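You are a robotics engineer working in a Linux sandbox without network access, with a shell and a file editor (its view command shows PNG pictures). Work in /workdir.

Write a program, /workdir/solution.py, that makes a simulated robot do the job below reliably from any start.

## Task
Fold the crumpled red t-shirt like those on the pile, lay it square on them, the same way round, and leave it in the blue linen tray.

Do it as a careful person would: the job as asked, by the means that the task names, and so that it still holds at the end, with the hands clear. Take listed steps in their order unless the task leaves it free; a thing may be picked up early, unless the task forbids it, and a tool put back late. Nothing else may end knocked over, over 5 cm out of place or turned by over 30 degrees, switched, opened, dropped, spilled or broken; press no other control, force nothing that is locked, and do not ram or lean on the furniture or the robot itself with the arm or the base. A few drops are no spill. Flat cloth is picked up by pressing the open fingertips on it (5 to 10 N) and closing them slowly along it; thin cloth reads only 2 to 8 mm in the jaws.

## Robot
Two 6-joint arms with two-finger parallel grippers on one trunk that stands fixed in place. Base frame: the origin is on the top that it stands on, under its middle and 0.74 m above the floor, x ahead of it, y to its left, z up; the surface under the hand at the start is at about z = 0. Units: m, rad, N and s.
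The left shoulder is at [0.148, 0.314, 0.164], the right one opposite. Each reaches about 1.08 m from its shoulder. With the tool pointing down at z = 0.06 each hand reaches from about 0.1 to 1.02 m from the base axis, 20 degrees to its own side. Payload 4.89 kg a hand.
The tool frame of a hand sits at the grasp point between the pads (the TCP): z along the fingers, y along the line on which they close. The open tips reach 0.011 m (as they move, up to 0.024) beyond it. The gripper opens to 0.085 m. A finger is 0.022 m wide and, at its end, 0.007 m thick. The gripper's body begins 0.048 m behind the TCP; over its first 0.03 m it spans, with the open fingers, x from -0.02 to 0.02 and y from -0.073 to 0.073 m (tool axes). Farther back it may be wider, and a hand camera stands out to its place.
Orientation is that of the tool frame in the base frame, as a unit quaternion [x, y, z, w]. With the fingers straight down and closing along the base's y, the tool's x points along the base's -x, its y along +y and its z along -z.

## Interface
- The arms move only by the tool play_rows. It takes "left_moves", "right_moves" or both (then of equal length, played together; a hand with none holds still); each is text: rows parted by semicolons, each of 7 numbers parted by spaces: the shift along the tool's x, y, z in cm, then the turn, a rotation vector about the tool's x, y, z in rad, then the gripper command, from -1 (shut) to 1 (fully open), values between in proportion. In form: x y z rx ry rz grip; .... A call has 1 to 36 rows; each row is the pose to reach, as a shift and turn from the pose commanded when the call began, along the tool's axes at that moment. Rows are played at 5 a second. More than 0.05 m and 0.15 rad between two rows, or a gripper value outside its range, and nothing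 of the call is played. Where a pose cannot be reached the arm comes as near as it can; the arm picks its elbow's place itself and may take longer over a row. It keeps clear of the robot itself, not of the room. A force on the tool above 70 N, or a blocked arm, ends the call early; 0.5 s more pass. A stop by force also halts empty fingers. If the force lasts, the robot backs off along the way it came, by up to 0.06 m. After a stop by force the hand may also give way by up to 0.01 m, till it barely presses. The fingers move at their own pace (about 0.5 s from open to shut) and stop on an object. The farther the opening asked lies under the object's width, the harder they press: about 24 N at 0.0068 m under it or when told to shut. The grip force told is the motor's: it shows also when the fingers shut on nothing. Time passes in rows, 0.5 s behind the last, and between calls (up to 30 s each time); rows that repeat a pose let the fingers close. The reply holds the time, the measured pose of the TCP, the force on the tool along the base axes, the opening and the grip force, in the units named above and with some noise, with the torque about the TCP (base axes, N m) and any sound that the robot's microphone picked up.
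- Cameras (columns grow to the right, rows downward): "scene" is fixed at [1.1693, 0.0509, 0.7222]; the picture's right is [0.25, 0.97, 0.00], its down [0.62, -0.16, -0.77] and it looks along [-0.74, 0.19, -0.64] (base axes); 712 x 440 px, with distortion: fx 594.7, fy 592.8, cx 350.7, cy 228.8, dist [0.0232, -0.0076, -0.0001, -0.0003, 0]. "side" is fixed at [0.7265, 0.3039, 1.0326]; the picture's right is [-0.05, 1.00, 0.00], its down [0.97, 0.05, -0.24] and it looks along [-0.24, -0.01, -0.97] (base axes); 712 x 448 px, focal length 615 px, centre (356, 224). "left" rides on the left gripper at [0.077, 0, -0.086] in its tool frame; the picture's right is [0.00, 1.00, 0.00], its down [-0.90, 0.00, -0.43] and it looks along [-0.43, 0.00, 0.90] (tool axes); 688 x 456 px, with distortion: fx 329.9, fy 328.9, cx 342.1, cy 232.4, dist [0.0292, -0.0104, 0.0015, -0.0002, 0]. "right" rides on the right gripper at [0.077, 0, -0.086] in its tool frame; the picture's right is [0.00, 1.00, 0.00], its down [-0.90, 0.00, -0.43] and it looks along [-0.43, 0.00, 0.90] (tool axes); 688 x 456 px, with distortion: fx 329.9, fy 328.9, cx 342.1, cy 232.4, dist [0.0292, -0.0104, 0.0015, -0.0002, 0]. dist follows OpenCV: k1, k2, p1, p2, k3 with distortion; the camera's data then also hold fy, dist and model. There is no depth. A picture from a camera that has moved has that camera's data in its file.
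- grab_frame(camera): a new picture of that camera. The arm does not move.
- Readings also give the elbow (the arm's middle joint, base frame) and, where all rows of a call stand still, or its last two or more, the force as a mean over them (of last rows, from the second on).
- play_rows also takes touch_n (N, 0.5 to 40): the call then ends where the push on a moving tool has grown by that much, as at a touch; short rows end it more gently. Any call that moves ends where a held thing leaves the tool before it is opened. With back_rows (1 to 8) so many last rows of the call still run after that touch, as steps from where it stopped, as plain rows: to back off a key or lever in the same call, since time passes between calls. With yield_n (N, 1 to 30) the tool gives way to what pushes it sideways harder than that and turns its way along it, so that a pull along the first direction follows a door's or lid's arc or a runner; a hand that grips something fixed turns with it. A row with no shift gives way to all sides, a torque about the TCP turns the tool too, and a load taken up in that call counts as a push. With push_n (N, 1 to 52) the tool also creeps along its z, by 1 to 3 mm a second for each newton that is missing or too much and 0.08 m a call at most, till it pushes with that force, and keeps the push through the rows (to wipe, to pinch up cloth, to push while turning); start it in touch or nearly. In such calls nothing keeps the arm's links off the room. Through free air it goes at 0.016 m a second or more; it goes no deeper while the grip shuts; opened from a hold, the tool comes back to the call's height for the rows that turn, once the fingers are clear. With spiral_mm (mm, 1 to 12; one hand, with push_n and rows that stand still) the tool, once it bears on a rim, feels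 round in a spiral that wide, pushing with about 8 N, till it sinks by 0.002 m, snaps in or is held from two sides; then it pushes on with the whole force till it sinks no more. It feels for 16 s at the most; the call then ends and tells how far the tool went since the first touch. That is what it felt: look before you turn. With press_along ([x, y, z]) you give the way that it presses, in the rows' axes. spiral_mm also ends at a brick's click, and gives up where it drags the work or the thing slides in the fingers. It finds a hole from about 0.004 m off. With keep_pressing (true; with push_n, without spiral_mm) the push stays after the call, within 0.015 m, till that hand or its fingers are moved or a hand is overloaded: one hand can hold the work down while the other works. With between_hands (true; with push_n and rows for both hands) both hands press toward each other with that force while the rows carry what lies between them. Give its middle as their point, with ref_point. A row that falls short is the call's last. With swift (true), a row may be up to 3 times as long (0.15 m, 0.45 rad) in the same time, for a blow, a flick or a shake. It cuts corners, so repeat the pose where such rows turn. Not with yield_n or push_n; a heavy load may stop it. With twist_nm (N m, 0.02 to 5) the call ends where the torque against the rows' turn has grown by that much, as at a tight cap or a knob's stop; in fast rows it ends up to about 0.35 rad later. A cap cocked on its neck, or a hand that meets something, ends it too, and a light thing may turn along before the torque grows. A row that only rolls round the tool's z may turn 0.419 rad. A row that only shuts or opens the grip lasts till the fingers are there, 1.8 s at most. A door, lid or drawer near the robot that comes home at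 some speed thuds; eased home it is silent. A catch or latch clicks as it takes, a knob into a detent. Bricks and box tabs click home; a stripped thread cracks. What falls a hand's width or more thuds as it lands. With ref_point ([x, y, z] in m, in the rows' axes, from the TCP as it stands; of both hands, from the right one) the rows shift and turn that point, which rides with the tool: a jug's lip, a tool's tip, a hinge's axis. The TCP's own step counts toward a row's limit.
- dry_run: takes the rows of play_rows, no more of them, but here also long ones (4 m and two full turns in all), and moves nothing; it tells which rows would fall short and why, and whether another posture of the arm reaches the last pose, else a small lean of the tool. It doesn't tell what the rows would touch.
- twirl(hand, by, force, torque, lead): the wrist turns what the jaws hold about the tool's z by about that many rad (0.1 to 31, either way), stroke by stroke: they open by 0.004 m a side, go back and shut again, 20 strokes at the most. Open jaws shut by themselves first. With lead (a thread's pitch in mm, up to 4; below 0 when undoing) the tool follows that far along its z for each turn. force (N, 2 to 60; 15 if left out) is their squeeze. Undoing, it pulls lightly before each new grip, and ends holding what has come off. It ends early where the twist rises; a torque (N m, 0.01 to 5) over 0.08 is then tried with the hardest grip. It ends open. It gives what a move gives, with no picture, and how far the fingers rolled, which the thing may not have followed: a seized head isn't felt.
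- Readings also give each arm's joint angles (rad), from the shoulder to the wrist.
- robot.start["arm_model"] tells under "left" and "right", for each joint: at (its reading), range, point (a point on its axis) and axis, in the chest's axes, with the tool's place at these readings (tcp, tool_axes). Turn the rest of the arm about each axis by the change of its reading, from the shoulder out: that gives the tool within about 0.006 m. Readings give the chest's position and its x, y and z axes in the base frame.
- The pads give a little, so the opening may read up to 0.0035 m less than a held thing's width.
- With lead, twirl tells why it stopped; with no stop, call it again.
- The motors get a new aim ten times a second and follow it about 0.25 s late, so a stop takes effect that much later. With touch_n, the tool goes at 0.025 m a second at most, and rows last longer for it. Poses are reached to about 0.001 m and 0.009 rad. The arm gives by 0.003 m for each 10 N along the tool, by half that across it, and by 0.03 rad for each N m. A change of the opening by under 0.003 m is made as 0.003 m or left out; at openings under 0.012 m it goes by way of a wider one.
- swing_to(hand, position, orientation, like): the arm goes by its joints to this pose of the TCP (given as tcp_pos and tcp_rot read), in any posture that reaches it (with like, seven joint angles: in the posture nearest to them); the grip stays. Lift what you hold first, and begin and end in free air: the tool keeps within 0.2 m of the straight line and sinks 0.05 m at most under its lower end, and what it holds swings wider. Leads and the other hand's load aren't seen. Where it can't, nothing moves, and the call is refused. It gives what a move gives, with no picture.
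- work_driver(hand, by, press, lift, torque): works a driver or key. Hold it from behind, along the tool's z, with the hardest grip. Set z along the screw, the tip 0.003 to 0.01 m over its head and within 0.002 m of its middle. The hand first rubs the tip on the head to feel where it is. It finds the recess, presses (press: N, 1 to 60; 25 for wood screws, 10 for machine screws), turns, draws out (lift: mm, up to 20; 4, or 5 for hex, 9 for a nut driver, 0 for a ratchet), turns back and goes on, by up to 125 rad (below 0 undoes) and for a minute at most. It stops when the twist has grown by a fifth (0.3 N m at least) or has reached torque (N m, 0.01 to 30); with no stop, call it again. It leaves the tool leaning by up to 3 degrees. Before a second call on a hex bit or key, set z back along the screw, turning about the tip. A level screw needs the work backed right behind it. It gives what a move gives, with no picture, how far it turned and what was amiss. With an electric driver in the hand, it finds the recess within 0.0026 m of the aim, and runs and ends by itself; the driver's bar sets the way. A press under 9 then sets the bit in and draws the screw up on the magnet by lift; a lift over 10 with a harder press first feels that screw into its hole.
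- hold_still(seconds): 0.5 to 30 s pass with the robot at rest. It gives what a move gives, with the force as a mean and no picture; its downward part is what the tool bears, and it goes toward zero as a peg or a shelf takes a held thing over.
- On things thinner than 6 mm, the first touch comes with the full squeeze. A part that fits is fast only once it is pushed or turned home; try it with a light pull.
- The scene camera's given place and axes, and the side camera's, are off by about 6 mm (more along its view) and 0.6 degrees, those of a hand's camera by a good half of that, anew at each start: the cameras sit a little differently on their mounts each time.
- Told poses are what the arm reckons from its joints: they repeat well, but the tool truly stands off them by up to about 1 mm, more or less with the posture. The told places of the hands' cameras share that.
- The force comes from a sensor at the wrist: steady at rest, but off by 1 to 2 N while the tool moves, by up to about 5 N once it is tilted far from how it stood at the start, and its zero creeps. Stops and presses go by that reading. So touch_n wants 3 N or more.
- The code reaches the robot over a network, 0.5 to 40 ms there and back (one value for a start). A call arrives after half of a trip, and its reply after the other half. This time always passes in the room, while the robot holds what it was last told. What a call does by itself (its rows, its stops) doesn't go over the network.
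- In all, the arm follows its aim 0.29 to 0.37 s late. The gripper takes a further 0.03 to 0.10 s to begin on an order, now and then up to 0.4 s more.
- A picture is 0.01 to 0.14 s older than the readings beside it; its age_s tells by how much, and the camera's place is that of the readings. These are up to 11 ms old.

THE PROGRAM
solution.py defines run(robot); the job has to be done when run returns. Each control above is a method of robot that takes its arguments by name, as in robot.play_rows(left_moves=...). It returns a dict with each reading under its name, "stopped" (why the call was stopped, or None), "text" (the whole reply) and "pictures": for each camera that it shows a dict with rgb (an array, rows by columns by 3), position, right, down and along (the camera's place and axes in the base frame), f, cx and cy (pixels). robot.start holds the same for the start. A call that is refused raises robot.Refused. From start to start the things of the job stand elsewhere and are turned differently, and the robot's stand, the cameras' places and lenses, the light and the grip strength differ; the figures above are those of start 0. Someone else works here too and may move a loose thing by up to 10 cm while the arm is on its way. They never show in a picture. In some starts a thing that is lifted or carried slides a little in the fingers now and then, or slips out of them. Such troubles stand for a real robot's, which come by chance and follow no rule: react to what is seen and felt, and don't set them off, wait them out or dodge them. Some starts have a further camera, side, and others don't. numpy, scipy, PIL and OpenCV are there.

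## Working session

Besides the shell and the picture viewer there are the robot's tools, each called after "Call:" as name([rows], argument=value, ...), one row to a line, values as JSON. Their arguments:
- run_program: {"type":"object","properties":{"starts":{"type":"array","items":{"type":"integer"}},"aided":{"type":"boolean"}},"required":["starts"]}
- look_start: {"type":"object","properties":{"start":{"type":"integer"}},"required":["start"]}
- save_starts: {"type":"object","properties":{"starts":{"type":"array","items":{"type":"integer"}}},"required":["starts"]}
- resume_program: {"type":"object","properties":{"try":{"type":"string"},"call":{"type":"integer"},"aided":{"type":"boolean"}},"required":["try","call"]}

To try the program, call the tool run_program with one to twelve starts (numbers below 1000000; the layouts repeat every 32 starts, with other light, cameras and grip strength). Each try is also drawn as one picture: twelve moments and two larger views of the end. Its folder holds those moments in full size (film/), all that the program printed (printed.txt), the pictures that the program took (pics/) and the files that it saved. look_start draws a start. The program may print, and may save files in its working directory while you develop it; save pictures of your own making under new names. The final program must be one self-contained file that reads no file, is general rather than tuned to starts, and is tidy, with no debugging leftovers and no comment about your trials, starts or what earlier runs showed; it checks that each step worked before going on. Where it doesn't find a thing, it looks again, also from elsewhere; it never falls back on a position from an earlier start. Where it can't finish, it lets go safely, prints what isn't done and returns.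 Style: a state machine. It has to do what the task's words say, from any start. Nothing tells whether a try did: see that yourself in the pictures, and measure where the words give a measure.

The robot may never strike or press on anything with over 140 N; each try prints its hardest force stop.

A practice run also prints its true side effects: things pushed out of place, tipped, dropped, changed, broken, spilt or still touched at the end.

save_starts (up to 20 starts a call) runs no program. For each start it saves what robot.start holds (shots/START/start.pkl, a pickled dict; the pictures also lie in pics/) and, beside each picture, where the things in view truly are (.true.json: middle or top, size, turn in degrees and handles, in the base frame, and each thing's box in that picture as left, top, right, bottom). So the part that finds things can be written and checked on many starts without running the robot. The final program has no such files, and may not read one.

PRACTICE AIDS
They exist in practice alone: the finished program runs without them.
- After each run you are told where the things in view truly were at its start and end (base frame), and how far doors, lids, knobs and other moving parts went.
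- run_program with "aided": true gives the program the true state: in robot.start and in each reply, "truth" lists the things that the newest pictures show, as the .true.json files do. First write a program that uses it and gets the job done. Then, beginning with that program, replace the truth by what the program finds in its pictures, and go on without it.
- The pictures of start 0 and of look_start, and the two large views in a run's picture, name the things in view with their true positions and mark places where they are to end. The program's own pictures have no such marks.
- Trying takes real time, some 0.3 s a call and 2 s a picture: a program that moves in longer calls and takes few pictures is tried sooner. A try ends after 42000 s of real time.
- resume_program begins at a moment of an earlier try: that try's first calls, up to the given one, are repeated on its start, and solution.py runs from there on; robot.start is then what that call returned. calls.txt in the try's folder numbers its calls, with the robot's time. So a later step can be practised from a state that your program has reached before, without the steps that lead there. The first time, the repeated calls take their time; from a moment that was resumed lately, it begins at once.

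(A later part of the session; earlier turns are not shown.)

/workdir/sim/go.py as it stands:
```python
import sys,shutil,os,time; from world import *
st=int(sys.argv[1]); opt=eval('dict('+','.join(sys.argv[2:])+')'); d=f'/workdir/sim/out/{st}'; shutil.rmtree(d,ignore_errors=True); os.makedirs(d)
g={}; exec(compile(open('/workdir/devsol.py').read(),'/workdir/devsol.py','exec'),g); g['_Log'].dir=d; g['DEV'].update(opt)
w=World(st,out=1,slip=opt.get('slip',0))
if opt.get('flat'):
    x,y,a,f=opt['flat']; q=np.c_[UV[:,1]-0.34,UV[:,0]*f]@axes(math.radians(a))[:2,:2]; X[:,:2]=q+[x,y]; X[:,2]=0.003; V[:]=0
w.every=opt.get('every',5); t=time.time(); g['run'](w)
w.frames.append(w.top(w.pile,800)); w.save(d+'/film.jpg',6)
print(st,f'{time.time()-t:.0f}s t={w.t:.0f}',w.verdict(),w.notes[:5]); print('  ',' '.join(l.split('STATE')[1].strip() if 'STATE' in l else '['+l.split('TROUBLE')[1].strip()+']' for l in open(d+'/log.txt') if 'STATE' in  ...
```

```bash
cd /workdir; sed -n 400,780p src/c_job.py; cat src/dev.py
```

```text
    def fold_options(self, places, targets, rise, height, cover, hold, cost=0.0):
        """Options for turning two places of the lying shirt over to their targets, with either hand at each."""
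        options = []
        for hands in (HANDS, HANDS[::-1]):
            starts, ends = dict(zip(hands, places)), dict(zip(hands, targets))
            total = cost + sum(effort(**{hand: self.shirt.world(p[hand]) for hand in HANDS}) for p in (starts, ends))
            points = lifted({hand: self.shirt.world(place) for hand, place in starts.items()}, 0.003)
            if total < np.inf and min(self.room.free(self.shirt.world(places))) > 0.003:
                options.append(Option(total, Layout(turned_over(starts, ends, rise, height), 0, cover), self.shirt, hold, points))
        return options

    def move_tray(self, target):
        """Pushes the tray with the left hand's fingertips until its middle is at a place."""
        gaps = itertools.cycle((0.01, 0.017, 0.005))
        gap = next(gaps)
        for _ in range(6):
            views = self.see_tray()
            tray = self.room.tray
            error = tray.local(target)
            if np.abs(error).max() < 0.022:
                return views
            axis = int(np.abs(error).argmax())
            approach, sink, push = self.first_way(push_ways(tray, axis, error[axis], gap), period=2 * PI,
                                                  room=self.room.for_pushing())
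            self.arms.follow(approach)
            if self.arms.follow(sink, touch_n=6) and self.arms.lowest("left") > 0.006:
                gap = next(gaps)
                self.arms.go(Step(SLOW, {"left": self.arms.here("left", self.arms.backward("left", 0.12))}),
                             room=self.room.for_pushing())
                continue
            self.arms.follow(push)
            self.room.tray = tray.moved(np.eye(2)[axis] * error[axis])
        raise Trouble("the tray does not go where it is pushed")

    # ------------------------------------------------------------ what makes a place good for the next step

    def diagonal_goal(self, frames):
        """A doubled shirt should have each end of its fold, and the corner opposite, where the hands can take them."""
        sides = [(frames.world([0, y * self.span / 2]), frames.world([-0.42, y * 0.12])) for y in (-1, 1)]
        return sum(np.minimum(3 * ramp(self.room.free(far), 0.05, -0.05) + 2 * either_way((end, far)), 8)
                   for end, far in sides)

    def open_goal(self, frames, face_up):
        """A shirt that is only spread should lie where the hands can take it again and lay it on its face."""
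        cost = np.full(len(frames.angle), 25.0)
        for corners, options in self.finals.items():
            if options:
                places = [frames.world(grasp_place((kind, -side if face_up else side))) for kind, side in corners]
                grasp = 2 * effort(*places) + sum(ramp(self.room.free(place), 0.05, 0.015) for place in places)
                cost = np.minimum(cost, grasp + options[0].cost + HOLD_COSTS[hold_of(corners)])
        return cost + 8

    def flat_goal(self, frames, corners):
        """A shirt on its face should lie where a side can be folded in; a held shoulder lets its sleeve fall over."""
        costs = []
        for side in [side for side in (1, -1) if ("shoulder", side) not in corners]:
            places = np.array([grasp_place((kind, side)) for kind in ("hem", "sleeve")])
            starts, ends = (frames.world(p[:, None]) for p in (places, folded_places(places, side)))
            cost = either_way(starts, ends) + 2 * ramp(self.room.free(starts), 0.06, 0.012).sum(0)
            open_to = cost < np.inf
            cost[open_to] += self.fold_goal(Frame(frames.origin[open_to], frames.angle[open_to]), side)
            costs.append(cost)
        return np.min(costs, 0)

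    def fold_goal(self, frames, side):
        """A shirt with one side folded in should lie where its hem can be brought up and its crease be taken."""
        hem = hem_places(side)
        hem, raised = (frames.world(places[:, None]) for places in (hem, raised_places(hem, side)))
        top = frames.world(np.array([[SHIRT_LENGTH, 0.07], [SHIRT_LENGTH, -0.07], [SHOULDER, side * SIDE_FOLD],
                                     [SHOULDER, -side * SIDE_FOLD]])[:, None])
        cost = either_way(hem, raised) + 2 * ramp(self.room.free(hem), 0.08, 0.015).sum(0)
        return cost + 2 * ramp(self.room.free(top), 0.06, 0.0).sum(0) + self.docks(frames, side)[1].min(0)

    def docks(self, shirts, side):
        """Places for the tray, with the hands that take half folded shirts there, and the cost of each for each shirt."""
        rim = shirts.world(rim_points(folded_outline(side, WAIST), 0.12)[:, None])
        grasps, wrists = (shirts.world(crease_places(side)[:, None] + [0, side * out]) for out in (0.03, 0.1))
        ways, costs = [], []
        for hands, shift in itertools.product((HANDS, HANDS[::-1]), np.arange(0, 0.4, 0.03)):
            dock = self.home.moved([0, -shift])
            cost = sum(8 * reach_effort(hand, dock.world(points[hand]), points[hand][2])
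                       for _, points in pile_layout(hands, side).stages for hand in HANDS) + 2 * shift + 0.5 * (shift > 0)
            if cost < np.inf or not ways:
                ways.append((dock, hands))
                costs.append(cost + effort(**dict(zip(hands, grasps)))
                             + 3 * ramp(outside_box(dock.local(rim), TRAY_HALF).min(0), 0.07, 0.01)
                             + 3 * ramp(outside_box(dock.local(wrists), TRAY_HALF).min(0), 0.06, 0.01))
        return ways, np.array(costs)

    def plan_drape(self, hands, pile, room):
        points = lifted(dict(zip(hands, self.shirt.world(self.grasps))), 0.0)
        layout = pile_layout(hands, self.side, self.grasps, self.middle)
        option, legs = self.choose([Option(-tilt, layout, pile) for tilt in (0.45, 0.2, 0)],
                                   lambda option: drape_legs(points, -self.side * self.shirt.y, layout, pile, -option.cost), room=room)
        if not option:
            raise NoWay("the arms cannot take the shirt to the pile")
        return legs

    # ------------------------------------------------------------ states

    def survey(self):
        """Finds the table, the tray and the pile."""
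        views = self.look_around(np.array([0.45, 0.05]), 0.72, 0.24)
        try:
            self.room.tray = find_tray(views)[0]
        except Trouble:
            views += self.look_around(np.array([0.3, 0.3])) + self.look_around(np.array([0.6, -0.2]))
            self.room.tray = find_tray(views)[0]
        above = self.see_tray()
        self.pile = find_pile(above, self.room.tray)
        self.room.tray = self.home = Frame(self.room.tray.origin, wrap(2 * self.room.tray.angle, 2 * self.pile.angle) / 2)
        self.room.table, self.room.table_half = find_table(views + above, self.home)
        try:
            self.cloth = Cloth(views + above, self.room)
        except Trouble:
            return self.assess
        self.expected = self.cloth.centre
        return self.pull_out if self.cloth.area < 0.12 else self.assess

    def assess(self):
        """Looks how the shirt lies and chooses what to do with it."""
        cloth = self.see_cloth()
        laid, self.laid = self.laid, None
        drawn = laid is not None and self.holds[-1] in HOLD_COSTS
        angles = [self.shirt.angle] if drawn else np.arange(12) * PI / 6
        self.shirt, likeness = cloth.match([OUTLINE] + [fallen(OUTLINE, side) for side in (1, -1) if drawn], angles) if cloth.area > 0.2 else (None, 0)
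        if likeness > (0.7 if drawn else 0.8):
            self.shirt, misfit = cloth.align(self.shirt, BODY_RIM)
            self.corners = {name: cloth.grasp_near(self.shirt.world(place), self.shirt.angle + way, 0.12)
                            for name, (place, way) in CORNERS.items()}
            if not cloth.face_up and not np.any(misfit > np.where(BODY_RIM[:, 0] > 0.5, 0.025, 0.085)):
                return self.fold_side
        else:
            self.corners = cloth.as_laid(laid) if laid is not None else {}
        return self.spread if len(self.corners) > 1 else self.pull_out

    def pull_out(self):
        """Pinches a tip of the heap and lifts it."""
        if self.cloth.area < 0.12:
            self.see_cloth(0.5, 0.13)
        tips = [(self.cloth.grasp_near(tip, way, 0.01), way) for tip, way in self.cloth.tips()]
        tips = [(place, way) for place, way in tips if self.room.free(place) > 0.01]
        for (place, way), hand in itertools.product(tips[self.misses % 3:] + tips, HANDS):
            down = [Step(speed, {hand: Aim([*place, z], way, AJAR, BOTH_TIPS_DOWN, True)})
                    for speed, z in [(FAST, 0.15), (0.25, 0.03), (0.08, 0.003)]]
            down[0].aims[OTHER[hand]] = rest_aim(OTHER[hand])
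            rise = [Step(CARRY, {hand: Aim([*(place + self.cloth.centre) / 2, 0.3], way, SHUT)})]
            try:
                approach, rise = self.arms.plan(down, rise, twists=(0, -0.5, 0.5, -1, 1))[1]
            except NoWay:
                continue
            self.arms.follow(approach)
            self.arms.pinch([hand])
            self.holder, self.trailings = hand, 0
            self.arms.follow(rise)
            return self.trail
        raise NoWay("no tip of the shirt is in reach")

    def trail(self):
        """Hangs the shirt from one hand and trails it on the table, so that its lowest corner ends farthest off."""
        arms, hand = self.arms, self.holder
        for line in trail_lines(hand, self.room):
            yaw = bearing(line.world([0.3, 0]) - BASES[hand][:2])
            steps = [Step(CARRY, {hand: Aim([*line.world([x, 0]), z], yaw, SHUT)}, pause)
                     for x, z, pause in [(-0.08, 0.82, 0.6), (0.3, 0.52, 0), (0.6, 0.3, 0), (0.7, 0.27, 0)]]
            steps[0].aims[OTHER[hand]] = rest_aim(OTHER[hand])
            try:
                leg = arms.plan(steps, twists=(0, -0.8, 0.8, PI / 2), loose=[hand])[1][0]
            except NoWay:
                continue
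            arms.follow(leg)
            self.line = line
            self.trailings += 1
            return self.take_far_end
        raise NoWay("there is no room to trail the shirt")

    def take_far_end(self):
        """Takes the trailing end with the free hand and stretches the shirt between the hands."""
        arms, line, hand = self.arms, self.line, OTHER[self.holder]
        cloth = Cloth(self.look({hand: line.world([0.16, 0])}, 0.6, keep=[self.holder]), self.room)
        tip = cloth.rim[(cloth.rim @ line.x).argmin()]
        if sample(cloth.clear, tip - 0.02 * line.x) < 0.5:
            raise Trouble("the shirt's far end is not in sight")
        held = {self.holder: arms.point(self.holder), **lifted({hand: cloth.grasp_near(tip, line.angle + PI, 0.01)}, 0.003)}
        span = min(length(held["left"] - held["right"]) + 0.05, 0.74)
        hopeful = span > 0.6 or self.trailings > 2
        down = [Step(step.speed, {hand: step.aims[hand]}) for step in descent(held)]
        hang = carry_steps(held, HANG_PLACE, spaced(HANG_PLACE, PI / 2, span if hopeful else 0.3, 0.62), 0)
        approach, hang = arms.plan(down, hang, twists=(0, -0.8, 0.8, PI / 2), loose=[self.holder])[1]
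        arms.follow(approach)
        arms.pinch([hand])
        arms.follow(hang)
        if hopeful:
            self.span = self.stretch(0.82) - 0.025
            if self.span > DIAGONAL or self.trailings > 2:
                return self.lay_open
            arms.go(pair_step(CARRY, **spaced(HANG_PLACE, PI / 2, 0.3, 0.7)))
        arms.release([self.holder], rise=0)
        self.holder = hand
        return self.trail

    def lay_open(self):
        """Lays the shirt down from the two corners by which it is stretched."""
        options = [option._replace(hold="diagonal") for layout in rough_layouts(self.span)
                   for option in placements(layout, self.room, self.diagonal_goal)]
        points = {hand: self.arms.point(hand) for hand in HANDS}
        option, legs = self.choose(options, partial(hanging_legs, points, HANG_PLACE))
        if not option:
            raise NoWay("there is no room to lay the shirt out")
        self.lay(option, legs)
        return self.assess

    def spread(self):
        """Hangs the shirt from two corners, if it can so that it comes to lie on its face."""
        places = {name: p for name, p in self.corners.items() if p is not None and self.room.free(p) > 0.008}
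        self.finals = self.finals or {corners: placements(flat_layout(corners), self.room, partial(self.flat_goal, corners=corners))
                                      for corners in itertools.permutations(CORNERS, 2) if hold_of(corners)}
        options = []
        for names, mirror in itertools.product(itertools.permutations(places, 2), (1, -1)):
            hold = hold_of(names)
            cost = effort(*(places[name] for name in names)) + HOLD_COSTS.get(hold, np.inf) + 2 * max(self.holds[-3:].count(hold) - 1, 0)
            if cost < np.inf:
                corners = tuple((kind, side * mirror) for kind, side in names)
                face_up = self.cloth.face_up == (mirror > 0)
                found = not face_up and self.finals.get(corners)
                found = found or placements(flat_layout(corners), self.room, partial(self.open_goal, face_up=face_up))
                points = lifted(dict(zip(HANDS, (places[name] for name in names))), 0.003)
                options += [option._replace(cost=cost + option.cost + 0.3 * rank, hold=hold, points=points)
                            for rank, option in enumerate(found)]
        middle = np.clip(self.cloth.centre, HANG_PLACE - [0.06, 0.2], HANG_PLACE + 0.1)
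        self.option, legs = self.choose(
            options, lambda option: [descent(option.points), *hanging_legs(option.points, middle, option, 0.04)],
            twists=(0, -0.7, 0.7, PI / 2))
        if not self.option:
            return self.pull_out
        self.arms.follow(legs[0])
        self.arms.pinch(HANDS)
        self.arms.follow(legs[1])
        return self.draw_flat

    def draw_flat(self):
        """Stretches the hanging shirt and draws it over the table until it lies flat."""
        ends = self.option.layout.stages[0][1]
        span = length(ends["left"] - ends["right"])
        spans = min(self.stretch(span + 0.04) - 0.015, span + 0.01), span - 0.02
        options = [self.option._replace(cost=k, layout=spanned(self.option.layout, s)) for k, s in enumerate(spans)]
        option, legs = self.choose(options, lay_legs)
        if not option:
            raise NoWay("the arms cannot draw the shirt flat")
        self.lay(option, legs)
        return self.assess

    def fold_side(self):
        """Folds one side in over the back, by its hem corner and its sleeve."""
        options = []
        for side in (1, -1):
            places = [self.corners[kind, side] for kind in ("hem", "sleeve")]
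< truncated lines 258-269 >
...ks the folded side, and brings the hem up to the shoulders."""
        cloth, side = self.see_cloth(), self.side
        outline = folded_outline(side, 0)
        shirt, likeness = cloth.match([outline, fallen(outline, -side)], [self.shirt.angle])
        self.shirt, bulge = shirt, _ = cloth.squared(shirt, side, (0.06, 0.18, 0.3, 0.42, 0.54))
        if likeness < 0.85 or cloth.face_up or cloth.lettered:
            self.corners = {name: cloth.grasp_near(shirt.world(place), shirt.angle + way, 0.12)
                            for name, (place, way) in CORNERS.items() if name[1] != side}
            return self.spread
        places = hem_places(side)
        places[1, 1] = -side * min(cloth.edge(shirt, (0.07, 0), (0, -side)) - 0.025, 0.2)
        places[:, 0] = [0.12 - cloth.edge(shirt, (0.12, y), (-1, 0)) + INSET for y in places[:, 1]]
        if not self.turn_over(self.fold_options(places, raised_places(places, side), 0.3, 0.018, folded_outline(side, WAIST), "waist")):
            raise NoWay("the arms cannot bring the hem up")
        return self.measure

    def measure(self):
        """Checks the half folded shirt and finds the places to take it by."""
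        cloth, side = self.see_cloth(0.55, 0.13), self.side
        outline = folded_outline(side, WAIST)
        shirt, likeness = cloth.match([outline, fallen(outline, -side)], [self.shirt.angle])
        if likeness < 0.8:
            raise Trouble("the hem is not folded up neatly")
        self.shirt = shirt = cloth.squared(shirt, side, (0.36, 0.42, 0.48, 0.54))[0]
        waists = [0.45 - cloth.edge(shirt, (0.45, side * y), (-1, 0)) for y in (0.1, -0.1)]
        self.grasps = crease_places(side)
        self.grasps[:, 0] = max(shirt.local(self.laid), key=lambda p: side * p[1])[0] + 0.008, waists[0] + 0.035
        self.grasps[:, 1] += [side * (cloth.edge(shirt, (x, 0), (0, side)) - SIDE_FOLD) for x in self.grasps[:, 0]]
        self.middle = (SHIRT_LENGTH + np.mean(waists)) / 2
        return self.fetch_tray

    def fetch_tray(self):
        """Brings the tray to a place where both hands can drape the shirt on its pile."""
        ways, costs = self.docks(self.shirt, self.side)
        room = copy.copy(self.room)
        for k in np.argsort(costs[:, 0])[:min(np.isfinite(costs).sum(), 10)]:
            room.tray, self.carriers = ways[k]
            try:
                self.plan_drape(self.carriers, Frame(self.pile.origin + room.tray.origin - self.room.tray.origin, self.pile.angle), room)
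            except NoWay:
                continue
            self.pile = find_pile(self.move_tray(room.tray.origin), self.room.tray)
            return self.drape
        raise NoWay("the arms cannot take the shirt to the pile")

    def drape(self):
        """Lifts the shirt by its folded side and lets it down on the pile in a zigzag that tucks the other side under."""
        arms = self.arms
        approach, peel, *legs = self.plan_drape(self.carriers, self.pile, self.room)
        arms.follow(approach)
        arms.pinch(HANDS, 4)
        arms.follow(peel)
        if self.left_behind() and self.scoops < 3:
            self.scoops += 1
            arms.follow(Leg(peel.poses[::-1] + 0.006 * np.eye(7)[2], peel.seconds[-1] - peel.seconds[::-1]))
            arms.release()
            return self.measure
        self.lay(Option(0, Layout([], 0, PILE_OUTLINE), self.pile, "crease"), legs)
        return self.check

    def left_behind(self):
        """Whether cloth still lies where the shoulder was before the folded side was peeled off the table."""
        hand = self.carriers[0]
        plan = Plan([View(self.robot.grab_frame(camera=hand)["pictures"][hand], hand, self.arms)], 0.006)
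        spot = self.shirt.world(inner_points(box([0.04, 0.02]), 0.005) + [0.56, self.side * 0.11])
        return sample(plan.red, spot).mean() > 0.5 * sample(plan.seen, spot).mean()

    def check(self):
        """Looks whether the shirt lies square on the pile."""
        self.look_around(self.pile.origin, 0.55, 0.14)
        return self.finish

    def finish(self):
        """Puts the tray back and takes the hands away."""
        if length(self.room.tray.origin - self.home.origin) > 0.022:
            self.move_tray(self.home.origin)
        self.arms.go(Step(FAST, {hand: rest_aim(hand) for hand in HANDS}), period=2 * PI)
        return None

    def recover(self):
        """Puts down what the hands still hold and begins again with a look."""
        arms = self.arms
        self.misses += 1
        self.laid = None
        if arms.holding and max(arms.point(hand)[2] for hand in arms.holding) > 0.15:
            hand = max(arms.holding, key=lambda h: arms.point(h)[2])
            free = OTHER[hand]
            arms.release([free], rise=0)
            cost = reach_effort(hand, PLACES.origin, 0.6) - 20 * self.room.free(PLACES.origin)
            self.expected = PLACES.origin[cost.argmin()]
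            route = [(*arms.point(hand)[:2], 0.6), (*self.expected, 0.65), (*self.expected, 0.16)]
            steps = [Step(CARRY, {hand: Aim(point, arms.pose[hand][YAW], SHUT)}) for point in route]
            steps[0].aims[free] = rest_aim(free)
            arms.go(*steps)
        arms.release()
        return self.assess if self.room.table is not None else self.survey


def run(robot):
    job = Job(robot)
    state = job.survey
    for _ in range(80):
        try:
            state = state()
        except Trouble as trouble:
            print(f"{state.__name__}: {trouble}")
            if job.misses >= 12:
                break
            state = job.recover
        if state is None:
            return
    print("not done: the shirt is not folded on the pile")


# ================================================================ development wrapper
import time as _time, pickle as _pickle, os as _os, traceback as _tb
DEV = dict(stop=None, resume=None, max_miss=1, states=30)
class _Log:
    f=None; n=0; t0=_time.time(); dir='.'; robot=None; calls=0; clock=0
def _say(*a):
    m=' '.join(str(x) for x in a)
    if _Log.f is None: _Log.f=open(_Log.dir+'/log.txt','a')
    _Log.f.write(f'{_time.time()-_Log.t0:5.0f}s t={_Log.clock:5.1f} #{_Log.calls} {m}\n'); _Log.f.flush()
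def _r(v,n=3): return np.round(np.asarray(v,float),n).tolist()
def _fr(f): return f'({f.origin[0]:.3f},{f.origin[1]:.3f},{math.degrees(f.angle):.1f})'
class _Spy:
    def __init__(s,r): s.r=r; s.start=r.start; s.Refused=r.Refused
    def __getattr__(s,name):
        def call(**k):
            o=getattr(s.r,name)(**k); _Log.calls+=1; _Log.clock=o.get('clock',_Log.clock)
            if name!='grab_frame':
                m=name[:4]+' '+','.join(a for a in k if 'moves' not in a and a!='swift')
                for h in HANDS: m+=f" | {_r(o[h+'_tcp_pos'])} F{_r(o[h+'_force'],1)} g{o[h+'_finger_gap']}"
                if o['stopped']: m+=' STOP '+o['stopped'][:80]
                for l in o['text'].split('\n'):
                    if 'reach' in l or 'sound' in l or 'heard' in l: m+='\n      ! '+l[:220]
                _say(' ',m)
                if DEV.get('film') and name=='play_rows' and min(o['left_finger_gap'],o['right_finger_gap'])<0.02 and 'push_n' not in k:
                    f=s.r.grab_frame(camera='scene'); _Log.calls+=1; cv2.imwrite(f"{_Log.dir}/c{_Log.calls:03d}_{_last.get('state','')}.jpg",(255*(f['pictures']['scene']['rgb'][:,:,::-1]/255.)**0.7).astype(np.uint8),[1,85])
            for t in o.get('truth',None) or []:
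                if name=='grab_frame' and t['name']=='red staff t-shirt': _last['truth']=t
                if name=='grab_frame' and t['name']=='red staff t-shirt' and 'neck' in t and t['neck']!=getattr(s,'neck',0): s.neck=t['neck']; _say('    truth open',t['lies_open'],'neck',t['neck'],'own',t['own_corners'],'top',t['top_z']); _last.get('state')=='check' and _say('    TRUTH',[x for x in o['truth'] if 'shirt' in x['name']])
            return o
        return call
def _px(p): return ((np.asarray(p)[...,:2]-CORNER)/CELL)[...,::-1].round().astype(np.int32)
_last={}
def _show(tag,views=None,z=0.006,lines=(),dots=(),mask=None):
    views=views or _last['views']; im=np.zeros((*GRID.shape[:2],3),np.float32); n=np.zeros(GRID.shape[:2],np.float32)
    for v in views: c,k=v.from_above(z); im+=c*k[...,None]; n+=k
    im=(np.clip(im/np.maximum(n,1)[...,None]*0.9,0,1)**0.75*255).astype(np.uint8)
    if mask is not None: cv2.drawContours(im,cv2.findContours(mask.astype(np.uint8),0,1)[0],-1,(255,255,0),1)
    for l in lines: cv2.polylines(im,[_px(l)],True,(0,255,255),1)
    for d in dots:
        if d is not None: cv2.circle(im,tuple(map(int,_px(d))),3,(0,255,0),-1)
    im=np.ascontiguousarray(im[::-1,::-1][70:520,100:660]); cv2.putText(im,tag,(4,16),0,0.55,(255,128,0),2); _Log.n+=1
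    cv2.imwrite(f'{_Log.dir}/d{_Log.n:02d}_{tag.split()[0]}.jpg',im[:,:,::-1],[1,88])
def _wrap(owner,name,after):
    f=getattr(owner,name) if not isinstance(owner,dict) else owner[name]
    def g(*a,**k):
        o=f(*a,**k); after(o,*a,**k); return o
    g.__name__=name
    if isinstance(owner,dict): owner[name]=g
    else: setattr(owner,name,g)
def _cloth(o,s,views,room): _last.update(views=list(views),cloth=s,room=room,lines=[],dots=[],tag=''); _say(f'  cloth area {s.area:.3f} hidden {s.hidden:.4f} up {s.face_up} letters {s.lettered} at {_r(s.centre)}')
def _match(o,s,outline,angles): _last['lines'].append(o[0].world(outline[0])); _last['tag']+=f' {o[1]:.2f}'; _say(f'  match {_fr(o[0])} iou {o[1]:.3f}')
def _laid(o,s,ends): _last['dots']+=list(o.values()); _say('  as_laid',{k:v is not None and _r(v) for k,v in o.items()})
def _flush(tag):
    if _last.get('cloth') is not None and _last.get('tag') is not None:
        r=_last['room']; _show(tag+_last['tag'],lines=_last['lines']+[r.table.world(box(r.table_half)),r.tray.world(box(TRAY_HALF))],dots=_last['dots'],mask=_last['cloth'].mask); _last['tag']=None
def _pinch(s,hands,*a,**k):
    if _last.get('dots') is not None: _last['dots']+=[s.point(h) for h in hands]
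    _flush(_last.get('state','')); return _pinch0(s,hands,*a,**k)
_pinch0=Arms.pinch; Arms.pinch=_pinch
_c0=Cloth.__init__
def _c1(s,*a): _flush(_last.get('state','')) if _last.get('lines') else None; _c0(s,*a); _cloth(None,s,*a)
Cloth.__init__=_c1
def _tagged(f):
    def g(*a,**k):
        if _last.get('tag') is None: _last['tag']=''
        return f(*a,**k)
    return g
def _dbl(o,s,ends):
    _say(f'  doubled iou {o[0]:.3f} pleats {o[3]:.3f}')
    if o[1] is not None: _last['tag']+=f' d{o[0]:.2f}'; q=o[1].local(np.vstack([np.linspace(a,b,8) for a,b in zip(OUTLINE,np.roll(OUTLINE,-1,0))])); q[:,1]=np.maximum(abs(q[:,1])-o[3],0); _last['lines']=[o[2].world(q)]
_wrap(Cloth,'doubled',_tagged(_dbl)); _wrap(Cloth,'match',_tagged(_match)); _wrap(Cloth,'as_laid',_laid)
_wrap(Cloth,'align',_tagged(lambda o,s,f,p:(_last['lines'].append(o[0].world(p)),_say(f'  align {_fr(o[0])} mm',np.nan_to_num(o[1]*1000,nan=-1).round().astype(int).tolist())))); _wrap(Cloth,'edge',lambda o,s,f,p,w:_say(f'  edge from {_r(p)} way {w}: {o:.3f}'))
_wrap(Cloth,'squared',_tagged(lambda o,s,f,sd,st:(_last['lines'].append(o[0].world(folded_outline(sd,0 if st[0]<0.2 else WAIST))),_say(f'  squared {_fr(o[0])} bulge {o[1]:.3f}'))))
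_wrap(globals(),'find_tray',lambda o,v,*a:_say('  tray',_fr(o[0]),f'seen {o[1]:.2f}'))
_wrap(globals(),'find_pile',lambda o,v,t:(_say('  pile',_fr(o)),_show('pile',v,PILE_TOP,[o.world(PILE_OUTLINE)])))
_wrap(globals(),'find_table',lambda o,v,t:(_say('  table',_fr(o[0]),_r(o[1])),_show('table',v,0,[o[0].world(box(o[1])),t.world(box(TRAY_HALF))])))
def _looked(o,*a,**k):
    _last.update(seen=o)
    if DEV.get('raw') and _last.get('state') in('survey','fold_hem','measure','check','finish','fetch_tray'):
        for i,v in enumerate(o):
            n=f"{_Log.dir}/r{_Log.calls:03d}_{_last['state']}{i}"; cv2.imwrite(n+'.jpg',v.picture['rgb'][:,:,::-1],[1,95]); _pickle.dump(({k:x for k,x in v.picture.items() if k!='rgb'},cv2.imencode('.png',v.layers[...,3].astype(np.uint8))[1]),open(n+'.pkl','wb'))
_wrap(Job,'look',_looked)
_lb0=Job.left_behind
def _lb(s):
    _last['truth']=None; _V=View.__init__; got=[]
    def v(o,*a): _V(o,*a); got.append(o)
    View.__init__=v; r=_lb0(s); View.__init__=_V; spot=s.shirt.world(box([0.04,0.02])+[0.56,s.side*0.11])
    _show('peel',got,0.006,[spot,s.shirt.world(folded_outline(s.side,WAIST))]); n=f"{_Log.dir}/r{_Log.calls:03d}_peel0"; cv2.imwrite(n+'.jpg',got[0].picture['rgb'][:,:,::-1],[1,95])
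    _pickle.dump(({k:x for k,x in got[0].picture.items() if k!='rgb'},cv2.imencode('.png',got[0].layers[...,3].astype(np.uint8))[1]),open(n+'.pkl','wb'))
    t=_last['truth']; _say('  left_behind',r,'scoop',BITE,TILT,SWEEP,'truth',t and t.get('neck'))
    if t and 'neck' in t: r=t['neck'][2]<0.02
    if r and DEV.get('scoops'): globals().update(zip(('BITE','TILT','SWEEP'),DEV['scoops'][s.scoops%len(DEV['scoops'])]))
    return r
Job.left_behind=_lb
def run(robot):
    robot=_Spy(robot); job=Job(robot); state=job.survey
    if DEV['resume']:
        c=np.array(robot.start['left_tcp_pos']+robot.start['right_tcp_pos']); import glob
        S=[_pickle.load(open(f,'rb')) for p in DEV['resume'] for f in glob.glob(p)]; S=min(S,key=lambda d:np.abs(d['at']-c).max())
        F=lambda v:Frame(*v[1:]) if isinstance(v,tuple) and v[:1]==('F',) else v
        job.__dict__.update({k:F(v) for k,v in S['job'].items()}); job.room.__dict__.update({k:F(v) for k,v in S['room'].items()})
        job.arms.pose=S['pose']; job.arms.holding=S['holding']; job.arms.read(robot.start); state=getattr(job,S['state']); _Log.calls=S['calls']
        if S['cloth']: job.cloth=Cloth.__new__(Cloth); job.cloth.__dict__.update(S['cloth']); job.cloth.evidence=1.0*job.cloth.mask-job.cloth.clear
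    DEV.get('setup',lambda j:None)(job)
    for _ in range(DEV['states']):
        name=state.__name__; _say('STATE',name); _last['state']=name
        P=lambda d:{k:('F',v.origin,v.angle) if isinstance(v,Frame) else v for k,v in d.items() if k not in('robot','room','arms','cloth','finals','option')}
        o=job.arms.reply
        _pickle.dump(dict(at=np.array(list(o['left_tcp_pos'])+list(o['right_tcp_pos'])),job=P(job.__dict__),room=P(job.room.__dict__),pose=job.arms.pose,holding=job.arms.holding,state=name,calls=_Log.calls,
                          cloth=job.cloth and {k:v for k,v in job.cloth.__dict__.items() if k!='evidence'}),open(f'{_Log.dir}/s{_Log.calls:03d}_{name}.pkl','wb'))
        if name==DEV['stop'] or _Log.clock>DEV.get('tmax',1e9) and name in('pull_out','trail','spread','recover'): break
        try:
            state=state()
            if name=='check': _show('check',_last['seen'],0.06,[job.pile.world(PILE_OUTLINE)])
        except Trouble as t:
            _say('TROUBLE',name,t)
            if job.misses>=DEV['max_miss']: break
            state=job.recover
        except Exception: _say(_tb.format_exc()); break
        if state is None: break
    _flush('end'); _say('END'); _Log.f.close(); _Log.f=None
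```

```bash
cd /workdir; sed -n 650,675p src/c_job.py; ls runs | tail -30; ls tools sim; cat tools/pk.py; cat tools/st.sh
```

```text
        return self.assess

    def fold_side(self):
        """Folds one side in over the back, by its hem corner and its sleeve."""
        options = []
        for side in (1, -1):
            places = [self.corners[kind, side] for kind in ("hem", "sleeve")]
            if all(place is not None for place in places) and side * self.shirt.local(places[1])[1] > 0.29:
                places = self.shirt.local(places)
                options += self.fold_options(places, folded_places(places, side), 0.27, 0.012, folded_outline(side, 0), side,
                                             self.fold_goal(Frame([self.shirt.origin], np.array([self.shirt.angle])), side)[0])
        option = self.turn_over(options)
        if not option:
            return self.spread
        self.side = option.hold
        return self.fold_hem

    def fold_hem(self):
        """Checks the folded side, and brings the hem up to the shoulders."""
        cloth, side = self.see_cloth(), self.side
        outline = folded_outline(side, 0)
        shirt, likeness = cloth.match([outline, fallen(outline, -side)], [self.shirt.angle])
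        self.shirt, bulge = shirt, _ = cloth.squared(shirt, side, (0.06, 0.18, 0.3, 0.42, 0.54))
        if likeness < 0.85 or cloth.face_up or cloth.lettered:
            self.corners = {name: cloth.grasp_near(shirt.world(place), shirt.angle + way, 0.12)
                            for name, (place, way) in CORNERS.items() if name[1] != side}
005_start17
005_start18
005_start2
005_start25
005_start26
005_start3
005_start7
005_start8
006_start1
006_start13
006_start22
006_start4
007_start0
007_start1
007_start13
007_start22
008_start0
008_start1
008_start22
008_start7
009_start12
009_start2
009_start21
009_start3
010_start12
011_start3
012_start0
012_start21
012_start3
012_start7
sim:
cloth.py
go.py
heaps
jit.py
many.sh
out
t1.py
t2.py
t3.py
t4.py
t5.py
world.py

tools:
dbl.py
dm.py
enh.py
geo.py
lastpic.sh
mock.py
mont.py
o3.py
ov2.py
overview.py
pk.py
pl.py
reach2.py
replay.py
rooms.py
st.sh
tips.py
tl.py
tpl.py
tpl2.py
why.py
# pk.py out-size run:pattern ... : top-down views of the pile in the pile's frame
import sys,glob,pickle,re,cv2,numpy as np
sys.path.insert(0,'/workdir'); import final as F
def top(files,pile,z,res=0.001,half=(0.25,0.21)):
    x,y=np.meshgrid(np.arange(half[0],-half[0],-res),np.arange(half[1],-half[1],-res),indexing='ij')
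    P=pile.world(np.stack([x,y],-1)); out=[]
    for f in files:
        pic,clear=pickle.load(open(f[:-4]+'.pkl','rb')); im=cv2.imread(f)
        px,d=F.project(pic,np.dstack([P,np.full(x.shape,z)]).astype(np.float32))
        o=cv2.remap(im,px.astype(np.float32),None,cv2.INTER_CUBIC); o=(255*np.clip(o/255*1.5,0,1)**0.8).astype(np.uint8)
        to=lambda p:np.round(np.c_[(half[1]-p[:,1])/res,(half[0]-p[:,0])/res]).astype(np.int32)
        cv2.polylines(o,[to(F.PILE_OUTLINE)],True,(0,255,255),1); cv2.polylines(o,[to(F.box(F.PILE_HALF+0.015))],True,(0,255,0),1); cv2.polylines(o,[to(F.box(F.PILE_HALF-0.025))],True,(255,255,0),1)
        cv2.line(o,tuple(map(int,to(np.array([[0.2,0]]))[0])),tuple(map(int,to(np.array([[-0.2,0]]))[0])),(255,255,255),1)
        cv2.putText(o,f.split('start')[-1],(4,16),0,0.55,(0,0,255),2); out.append(o)
    return out
if __name__=='__main__':
    out=[]
    for run in sys.argv[1:]:
        log=open(run+'/log.txt').read(); 
        for m in re.finditer(r'#(\d+) STATE check',log):
            n=int(m[1]); p=re.findall(r'pile \(([^)]*)\)',log[:m.start()])[-1].split(','); pile=F.Frame([float(p[0]),float(p[1])],np.radians(float(p[2])))
            fs=sorted(glob.glob(run+'/r*.jpg')); k=lambda f:int(f.split('/')[-1][1:4])
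            before=[f for f in fs if k(f)<=n and 'peel' not in f][-1:]; after=[f for f in fs if k(f)>n][:3]
            out+=top(before,pile,0.043)+top(after,pile,0.062)
            t=re.search(r'TRUTH (.*)',log[m.start():])
            if t:
                t=eval(t[1])[0]; print(run,'corners',np.round(pile.local(t['corners']),3).tolist(),'neck',np.round(pile.local(t['neck']),3),'own',np.round(pile.local(t['own_corners']),3).tolist(),'top',t['top_z'])
    out+=[out[0]*0]*(-len(out)%4)
    cv2.imwrite('/workdir/view/o.jpg',np.vstack([np.hstack(out[i:i+4]) for i in range(0,len(out),4)]),[1,88])
#!/bin/sh
for d in "$@"; do echo "== $d"; grep "STATE\|TROUBLE\|Trace\|Error" $d/log.txt | sed 's/.* t= *\([0-9]*\)\.[0-9] #\([0-9]*\) STATE \(.*\)/\3(\1,#\2)/; s/.*TROUBLE \(.*\)/[\1]/' | tr '\n' ' '; echo; done
```

```bash
cd /workdir; rm -f view/o.jpg; python3 tools/pk.py runs/012_start0 runs/012_start21 runs/012_start3; ls runs/012_start0
```

```text
runs/012_start0 corners [[-0.161, -0.104], [0.168, -0.134], [0.201, 0.121], [-0.154, 0.153]] neck [-0.166  0.029] own [[-0.119, -0.09], [-0.062, -0.011], [-0.021, -0.046], [0.002, 0.033]] top 0.083
runs/012_start21 corners [[-0.156, 0.14], [-0.16, -0.139], [0.164, -0.132], [0.177, 0.125]] neck [-0.157  0.017] own [[-0.161, -0.126], [-0.106, -0.028], [-0.015, -0.046], [-0.006, 0.069]] top 0.082
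runs/012_start3 corners [[-0.11, 0.144], [-0.157, -0.135], [0.19, -0.123], [0.182, 0.129]] neck [-0.15  -0.011] own [[-0.099, 0.046], [-0.098, 0.143], [0.008, -0.049], [-0.04, 0.092]] top 0.085
c011_pull_out.jpg
c013_pull_out.jpg
c015_trail.jpg
c017_take_far_end.jpg
c020_take_far_end.jpg
c022_take_far_end.jpg
c024_take_far_end.jpg
c026_take_far_end.jpg
c036_pull_out.jpg
c038_pull_out.jpg
c040_trail.jpg
c042_take_far_end.jpg
c045_take_far_end.jpg
c047_take_far_end.jpg
c049_take_far_end.jpg
c051_take_far_end.jpg
c053_lay_open.jpg
c055_lay_open.jpg
c062_spread.jpg
c064_spread.jpg
c066_draw_flat.jpg
c068_draw_flat.jpg
c075_fold_side.jpg
c077_fold_side.jpg
c087_fold_hem.jpg
c089_fold_hem.jpg
c103_drape.jpg
c105_drape.jpg
c108_drape.jpg
c110_drape.jpg
calls.txt
d01_pile.jpg
d02_table.jpg
d03_pull_out.jpg
d04_take_far_end.jpg
d05_pull_out.jpg
d06_take_far_end.jpg
d07_spread.jpg
d08_fold_side.jpg
d09_fold_hem.jpg
d10_pile.jpg
d11_drape.jpg
d12_peel.jpg
d13_check.jpg
film
film.png
log.txt
pics
printed.txt
r003_survey0.jpg
r003_survey0.pkl
r003_survey1.jpg
r003_survey1.pkl
r005_survey0.jpg
r005_survey0.pkl
r081_fold_hem0.jpg
r081_fold_hem0.pkl
r081_fold_hem1.jpg
r081_fold_hem1.pkl
r084_fold_hem0.jpg
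r084_fold_hem0.pkl
r084_fold_hem1.jpg
r084_fold_hem1.pkl
r093_measure0.jpg
r093_measure0.pkl
r093_measure1.jpg
r093_measure1.pkl
r095_fetch_tray0.jpg
r095_fetch_tray0.pkl
r100_fetch_tray0.jpg
r100_fetch_tray0.pkl
r106_peel0.jpg
r106_peel0.pkl
r114_check0.jpg
r114_check0.pkl
r114_check1.jpg
r114_check1.pkl
r116_finish0.jpg
r116_finish0.pkl
r121_finish0.jpg
r121_finish0.pkl
s000_survey.pkl
s005_pull_out.pkl
s013_trail.pkl
s015_take_far_end.pkl
s026_recover.pkl
s027_assess.pkl
s030_pull_out.pkl
s038_trail.pkl
s040_take_far_end.pkl
s051_lay_open.pkl
s056_assess.pkl
s059_spread.pkl
s064_draw_flat.pkl
s069_assess.pkl
s072_fold_side.pkl
s078_fold_hem.pkl
s090_measure.pkl
s093_fetch_tray.pkl
s100_drape.pkl
s111_check.pkl
s114_finish.pkl
solution.py
```

View /workdir/view/o.jpg

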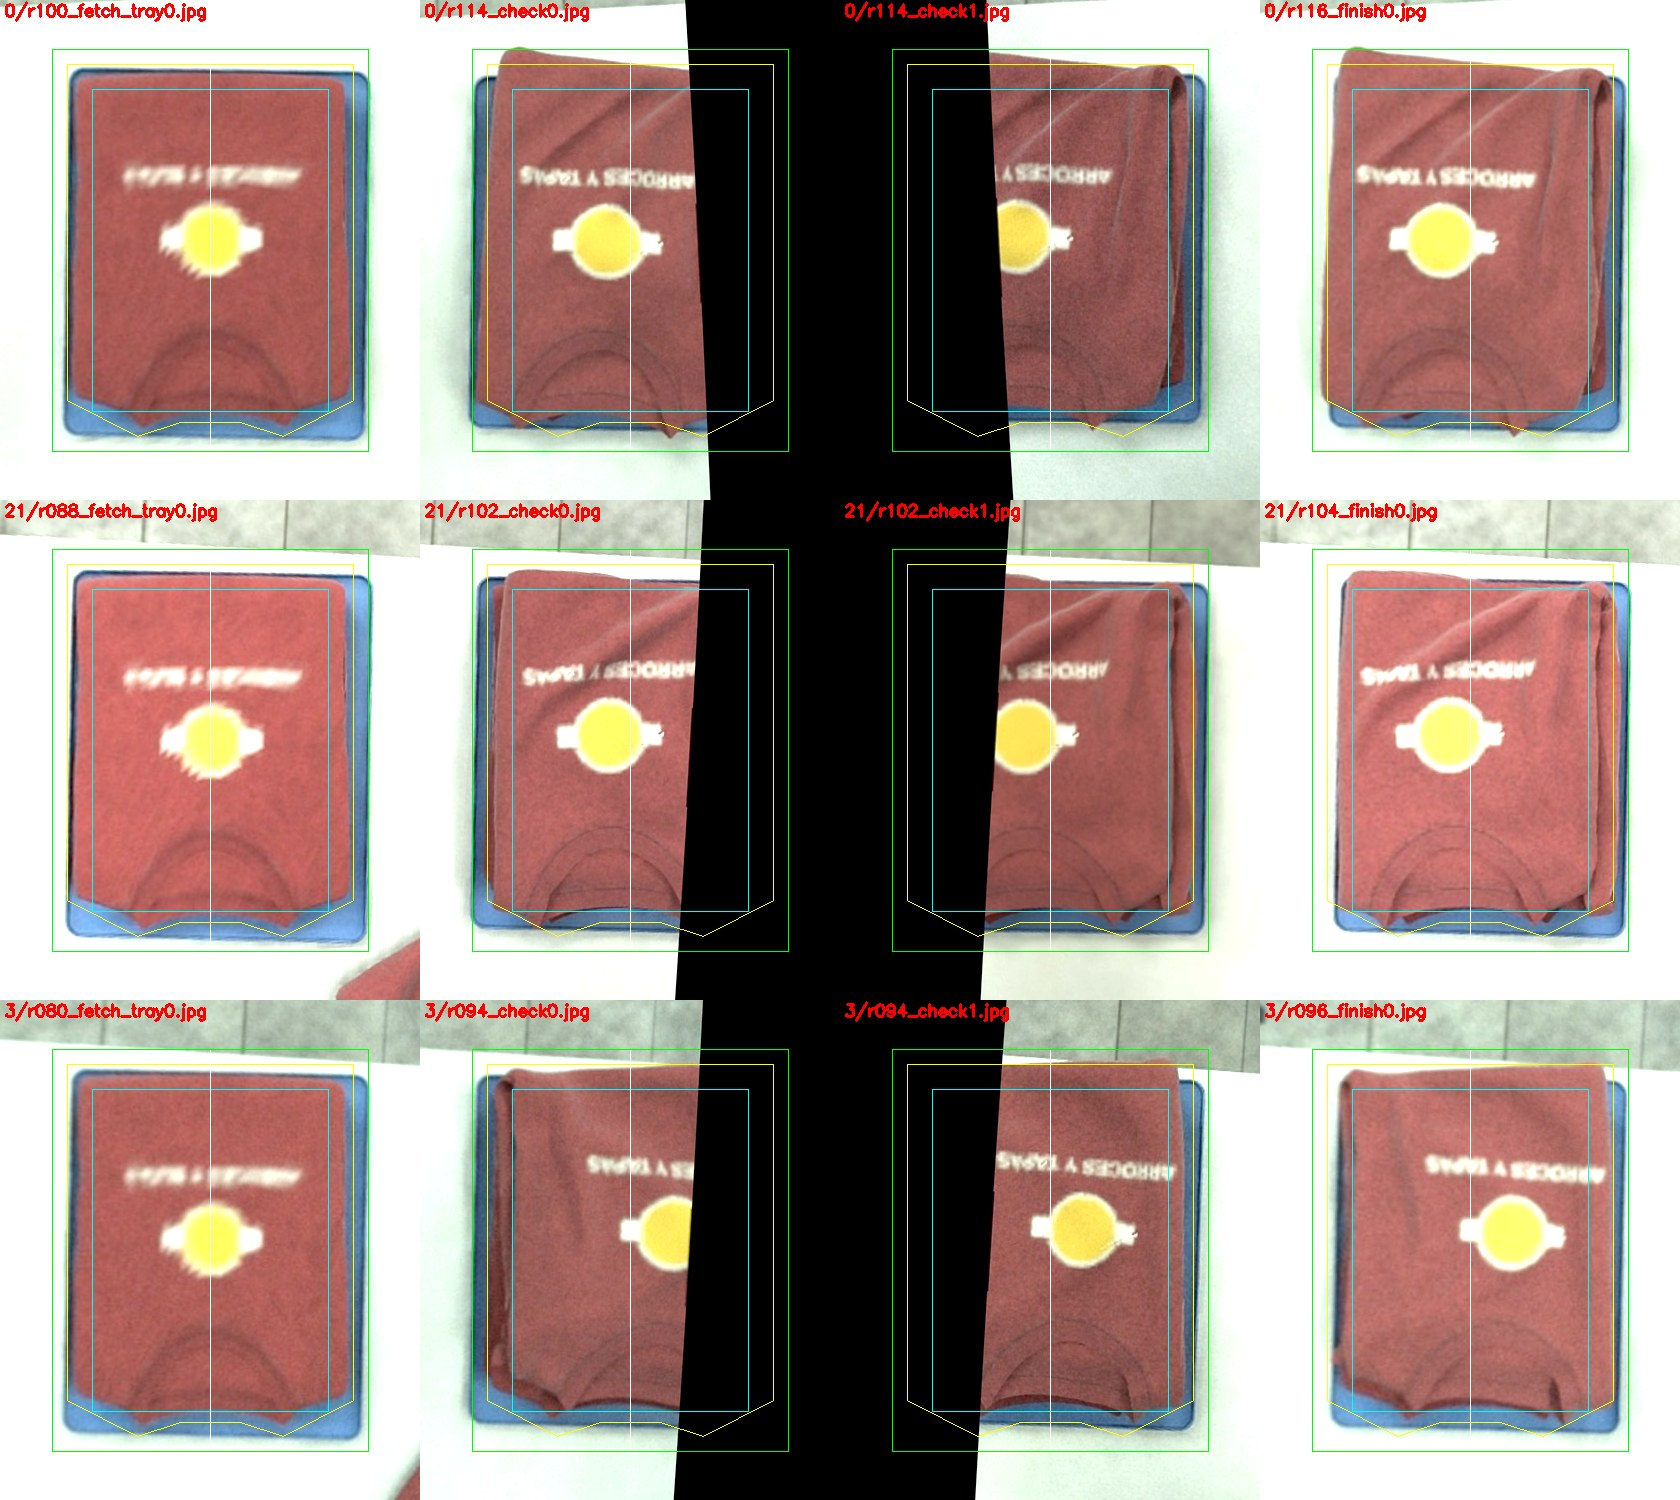

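```bash
cd /workdir; cat tools/tl.py; python3 tools/tl.py runs/012_start0 runs/012_start21 runs/012_start3 runs/012_start7; rm -f view/o.jpg; python3 tools/dm.py 3 560 runs/012_start{0,21,3,7}/d*_{fold_side,fold_hem,drape}.jpg 2>&1 | tail -2; cat tools/dm.py; cat sim/many.sh
```

```text
import sys,re,numpy as np
sys.path.insert(0,'/workdir'); import final as F
for run in sys.argv[1:]:
    print('==',run); t=None; st=''
    for l in open(run+'/log.txt'):
        if 'STATE' in l: st=l.split()[-1]
        m=re.search(r'truth open (\S+) neck (\[.*?\]) own (\[.*\]) top',l)
        if m: t=(eval(m[2]),eval(m[3]),m[1])
        m=re.search(r'(align|squared) \(([^)]*)\)(.*)',l)
        if m and t:
            p=list(map(float,m[2].split(','))); f=F.Frame(p[:2],np.radians(p[2])); o=np.array(t[1])
            print(st,m[1],m[2],'open',t[2],'neck',np.round(f.local(t[0]),3),'own',np.round(f.local(o),3).tolist(),'hemw %.3f'%np.linalg.norm(o[0]-o[1]),m[3])
== runs/012_start0
assess align 0.694,0.087,-150.8 open 0.87 neck [0.644 0.004] own [[-0.018, -0.194], [-0.001, 0.24], [0.529, 0.152], [0.474, -0.311]] hemw 0.434  mm [3, 8, 10, 7, 3, 2, 3, 5, 6, 6, 7, 3, 5, 3, 6, 3, 6, 11, 3, 4, 8, 14, 18, 22, 26, 30, 32, 15, 13, 10, 6, 3, 5, 13, 19, 21]
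fold_hem squared 0.693,0.099,-150.8 open 0.72 neck [0.647 0.005] own [[-0.012, -0.092], [-0.006, 0.238], [0.533, 0.16], [0.463, 0.014]] hemw 0.330  bulge 0.002
measure squared 0.697,0.074,-154.0 open 0.4 neck [0.634 0.014] own [[0.588, -0.08], [0.505, 0.216], [0.512, 0.163], [0.448, 0.017]] hemw 0.307  bulge 0.001
== runs/012_start21
assess align 0.734,0.002,-153.6 open 0.86 neck [0.63  0.004] own [[-0.035, -0.141], [0.057, 0.26], [0.5, 0.112], [0.479, -0.348]] hemw 0.412  mm [20, 18, 7, 3, 3, 3, 4, 7, 11, 3, 3, 2, 3, 2, 3, 3, 12, 18, 3, 23, 29, 33, 37, 43, 52, 61, -1, 25, 22, 29, 25, 21, 18, 16, 12, 12]
fold_hem squared 0.727,0.022,-151.2 open 0.73 neck [ 0.629 -0.014] own [[-0.037, -0.156], [-0.008, 0.272], [0.505, 0.108], [0.491, 0.026]] hemw 0.429  bulge 0.005
measure squared 0.745,0.024,-153.0 open 0.39 neck [ 0.631 -0.003] own [[0.635, -0.129], [0.488, 0.243], [0.506, 0.112], [0.492, 0.036]] hemw 0.401  bulge 0.001
== runs/012_start3
assess align 0.550,0.236,-118.0 open 0.84 neck [ 0.636 -0.002] own [[-0.014, -0.229], [-0.032, 0.167], [0.479, 0.334], [0.518, -0.081]] hemw 0.397  mm [58, 54, 48, 45, 43, 39, 35, 32, 2, 18, 15, 6, 3, 3, 4, 2, 3, 3, 24, 18, 11, 6, 3, 6, 12, 18, 5, 20, 11, 6, 3, 7, 11, 16, 20, 13]
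fold_hem squared 0.577,0.222,-121.7 open 0.71 neck [0.632 0.014] own [[-0.002, -0.276], [-0.022, 0.139], [0.467, -0.031], [0.52, -0.074]] hemw 0.416  bulge 0.003
measure squared 0.573,0.234,-119.7 open 0.38 neck [0.632 0.008] own [[0.472, -0.216], [0.571, 0.123], [0.468, -0.039], [0.522, -0.078]] hemw 0.353  bulge 0.002
== runs/012_start7
assess align 0.184,0.020,-38.9 open 0.89 neck [ 0.633 -0.002] own [[-0.039, -0.218], [-0.011, 0.21], [0.507, 0.346], [0.491, -0.11]] hemw 0.428  mm [19, 15, 9, 6, 6, 5, 4, 5, 3, 3, 4, 3, 5, 3, 3, 3, 6, 9, 18, 15, 11, 9, 6, 3, 3, 7, 2, 5, 15, 11, 18, 18, 14, 16, 15, 13]
fold_hem squared 0.192,0.033,-40.7 open 0.71 neck [0.632 0.007] own [[-0.028, -0.238], [-0.006, 0.088], [0.503, -0.048], [0.494, -0.105]] hemw 0.327  bulge 0.003
measure squared 0.180,0.028,-38.8 open 0.38 neck [0.633 0.003] own [[0.533, -0.239], [0.602, 0.072], [0.501, -0.05], [0.498, -0.105]] hemw 0.320  bulge 0.000
import sys,glob,cv2,numpy as np
# dm.py cols width files...  montage without gamma
import os; sys.argv=sys.argv[:3]+[f for f in sys.argv[3:] if os.path.exists(f)]
cols,w=int(sys.argv[1]),int(sys.argv[2]); ims=[cv2.imread(f) for f in sys.argv[3:]]; h=int(w*ims[0].shape[0]/ims[0].shape[1])
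ims=[cv2.resize(i,(w,h),interpolation=cv2.INTER_AREA) for i in ims]
for i,f in zip(ims,sys.argv[3:]): cv2.putText(i,f.split('/')[-2].split('start')[-1]+' '+f.split('/')[-1][:3],(3,h-5),0,0.42,(0,255,255),1)
ims+=[ims[0]*0]*(-len(ims)%cols)
cv2.imwrite('/workdir/view/o.jpg',np.vstack([np.hstack(ims[i:i+cols]) for i in range(0,len(ims),cols)]),[1,88])
#!/bin/sh
# many.sh "opts" starts...
cd /workdir/sim; o=$1; shift; export OMP_NUM_THREADS=1 OPENBLAS_NUM_THREADS=1
printf '%s\n' "$@" | xargs -P2 -I{} sh -c "python3 go.py {} $o > /tmp/o{} 2>&1"; for s in "$@"; do cut -c1-700 /tmp/o$s; done
```

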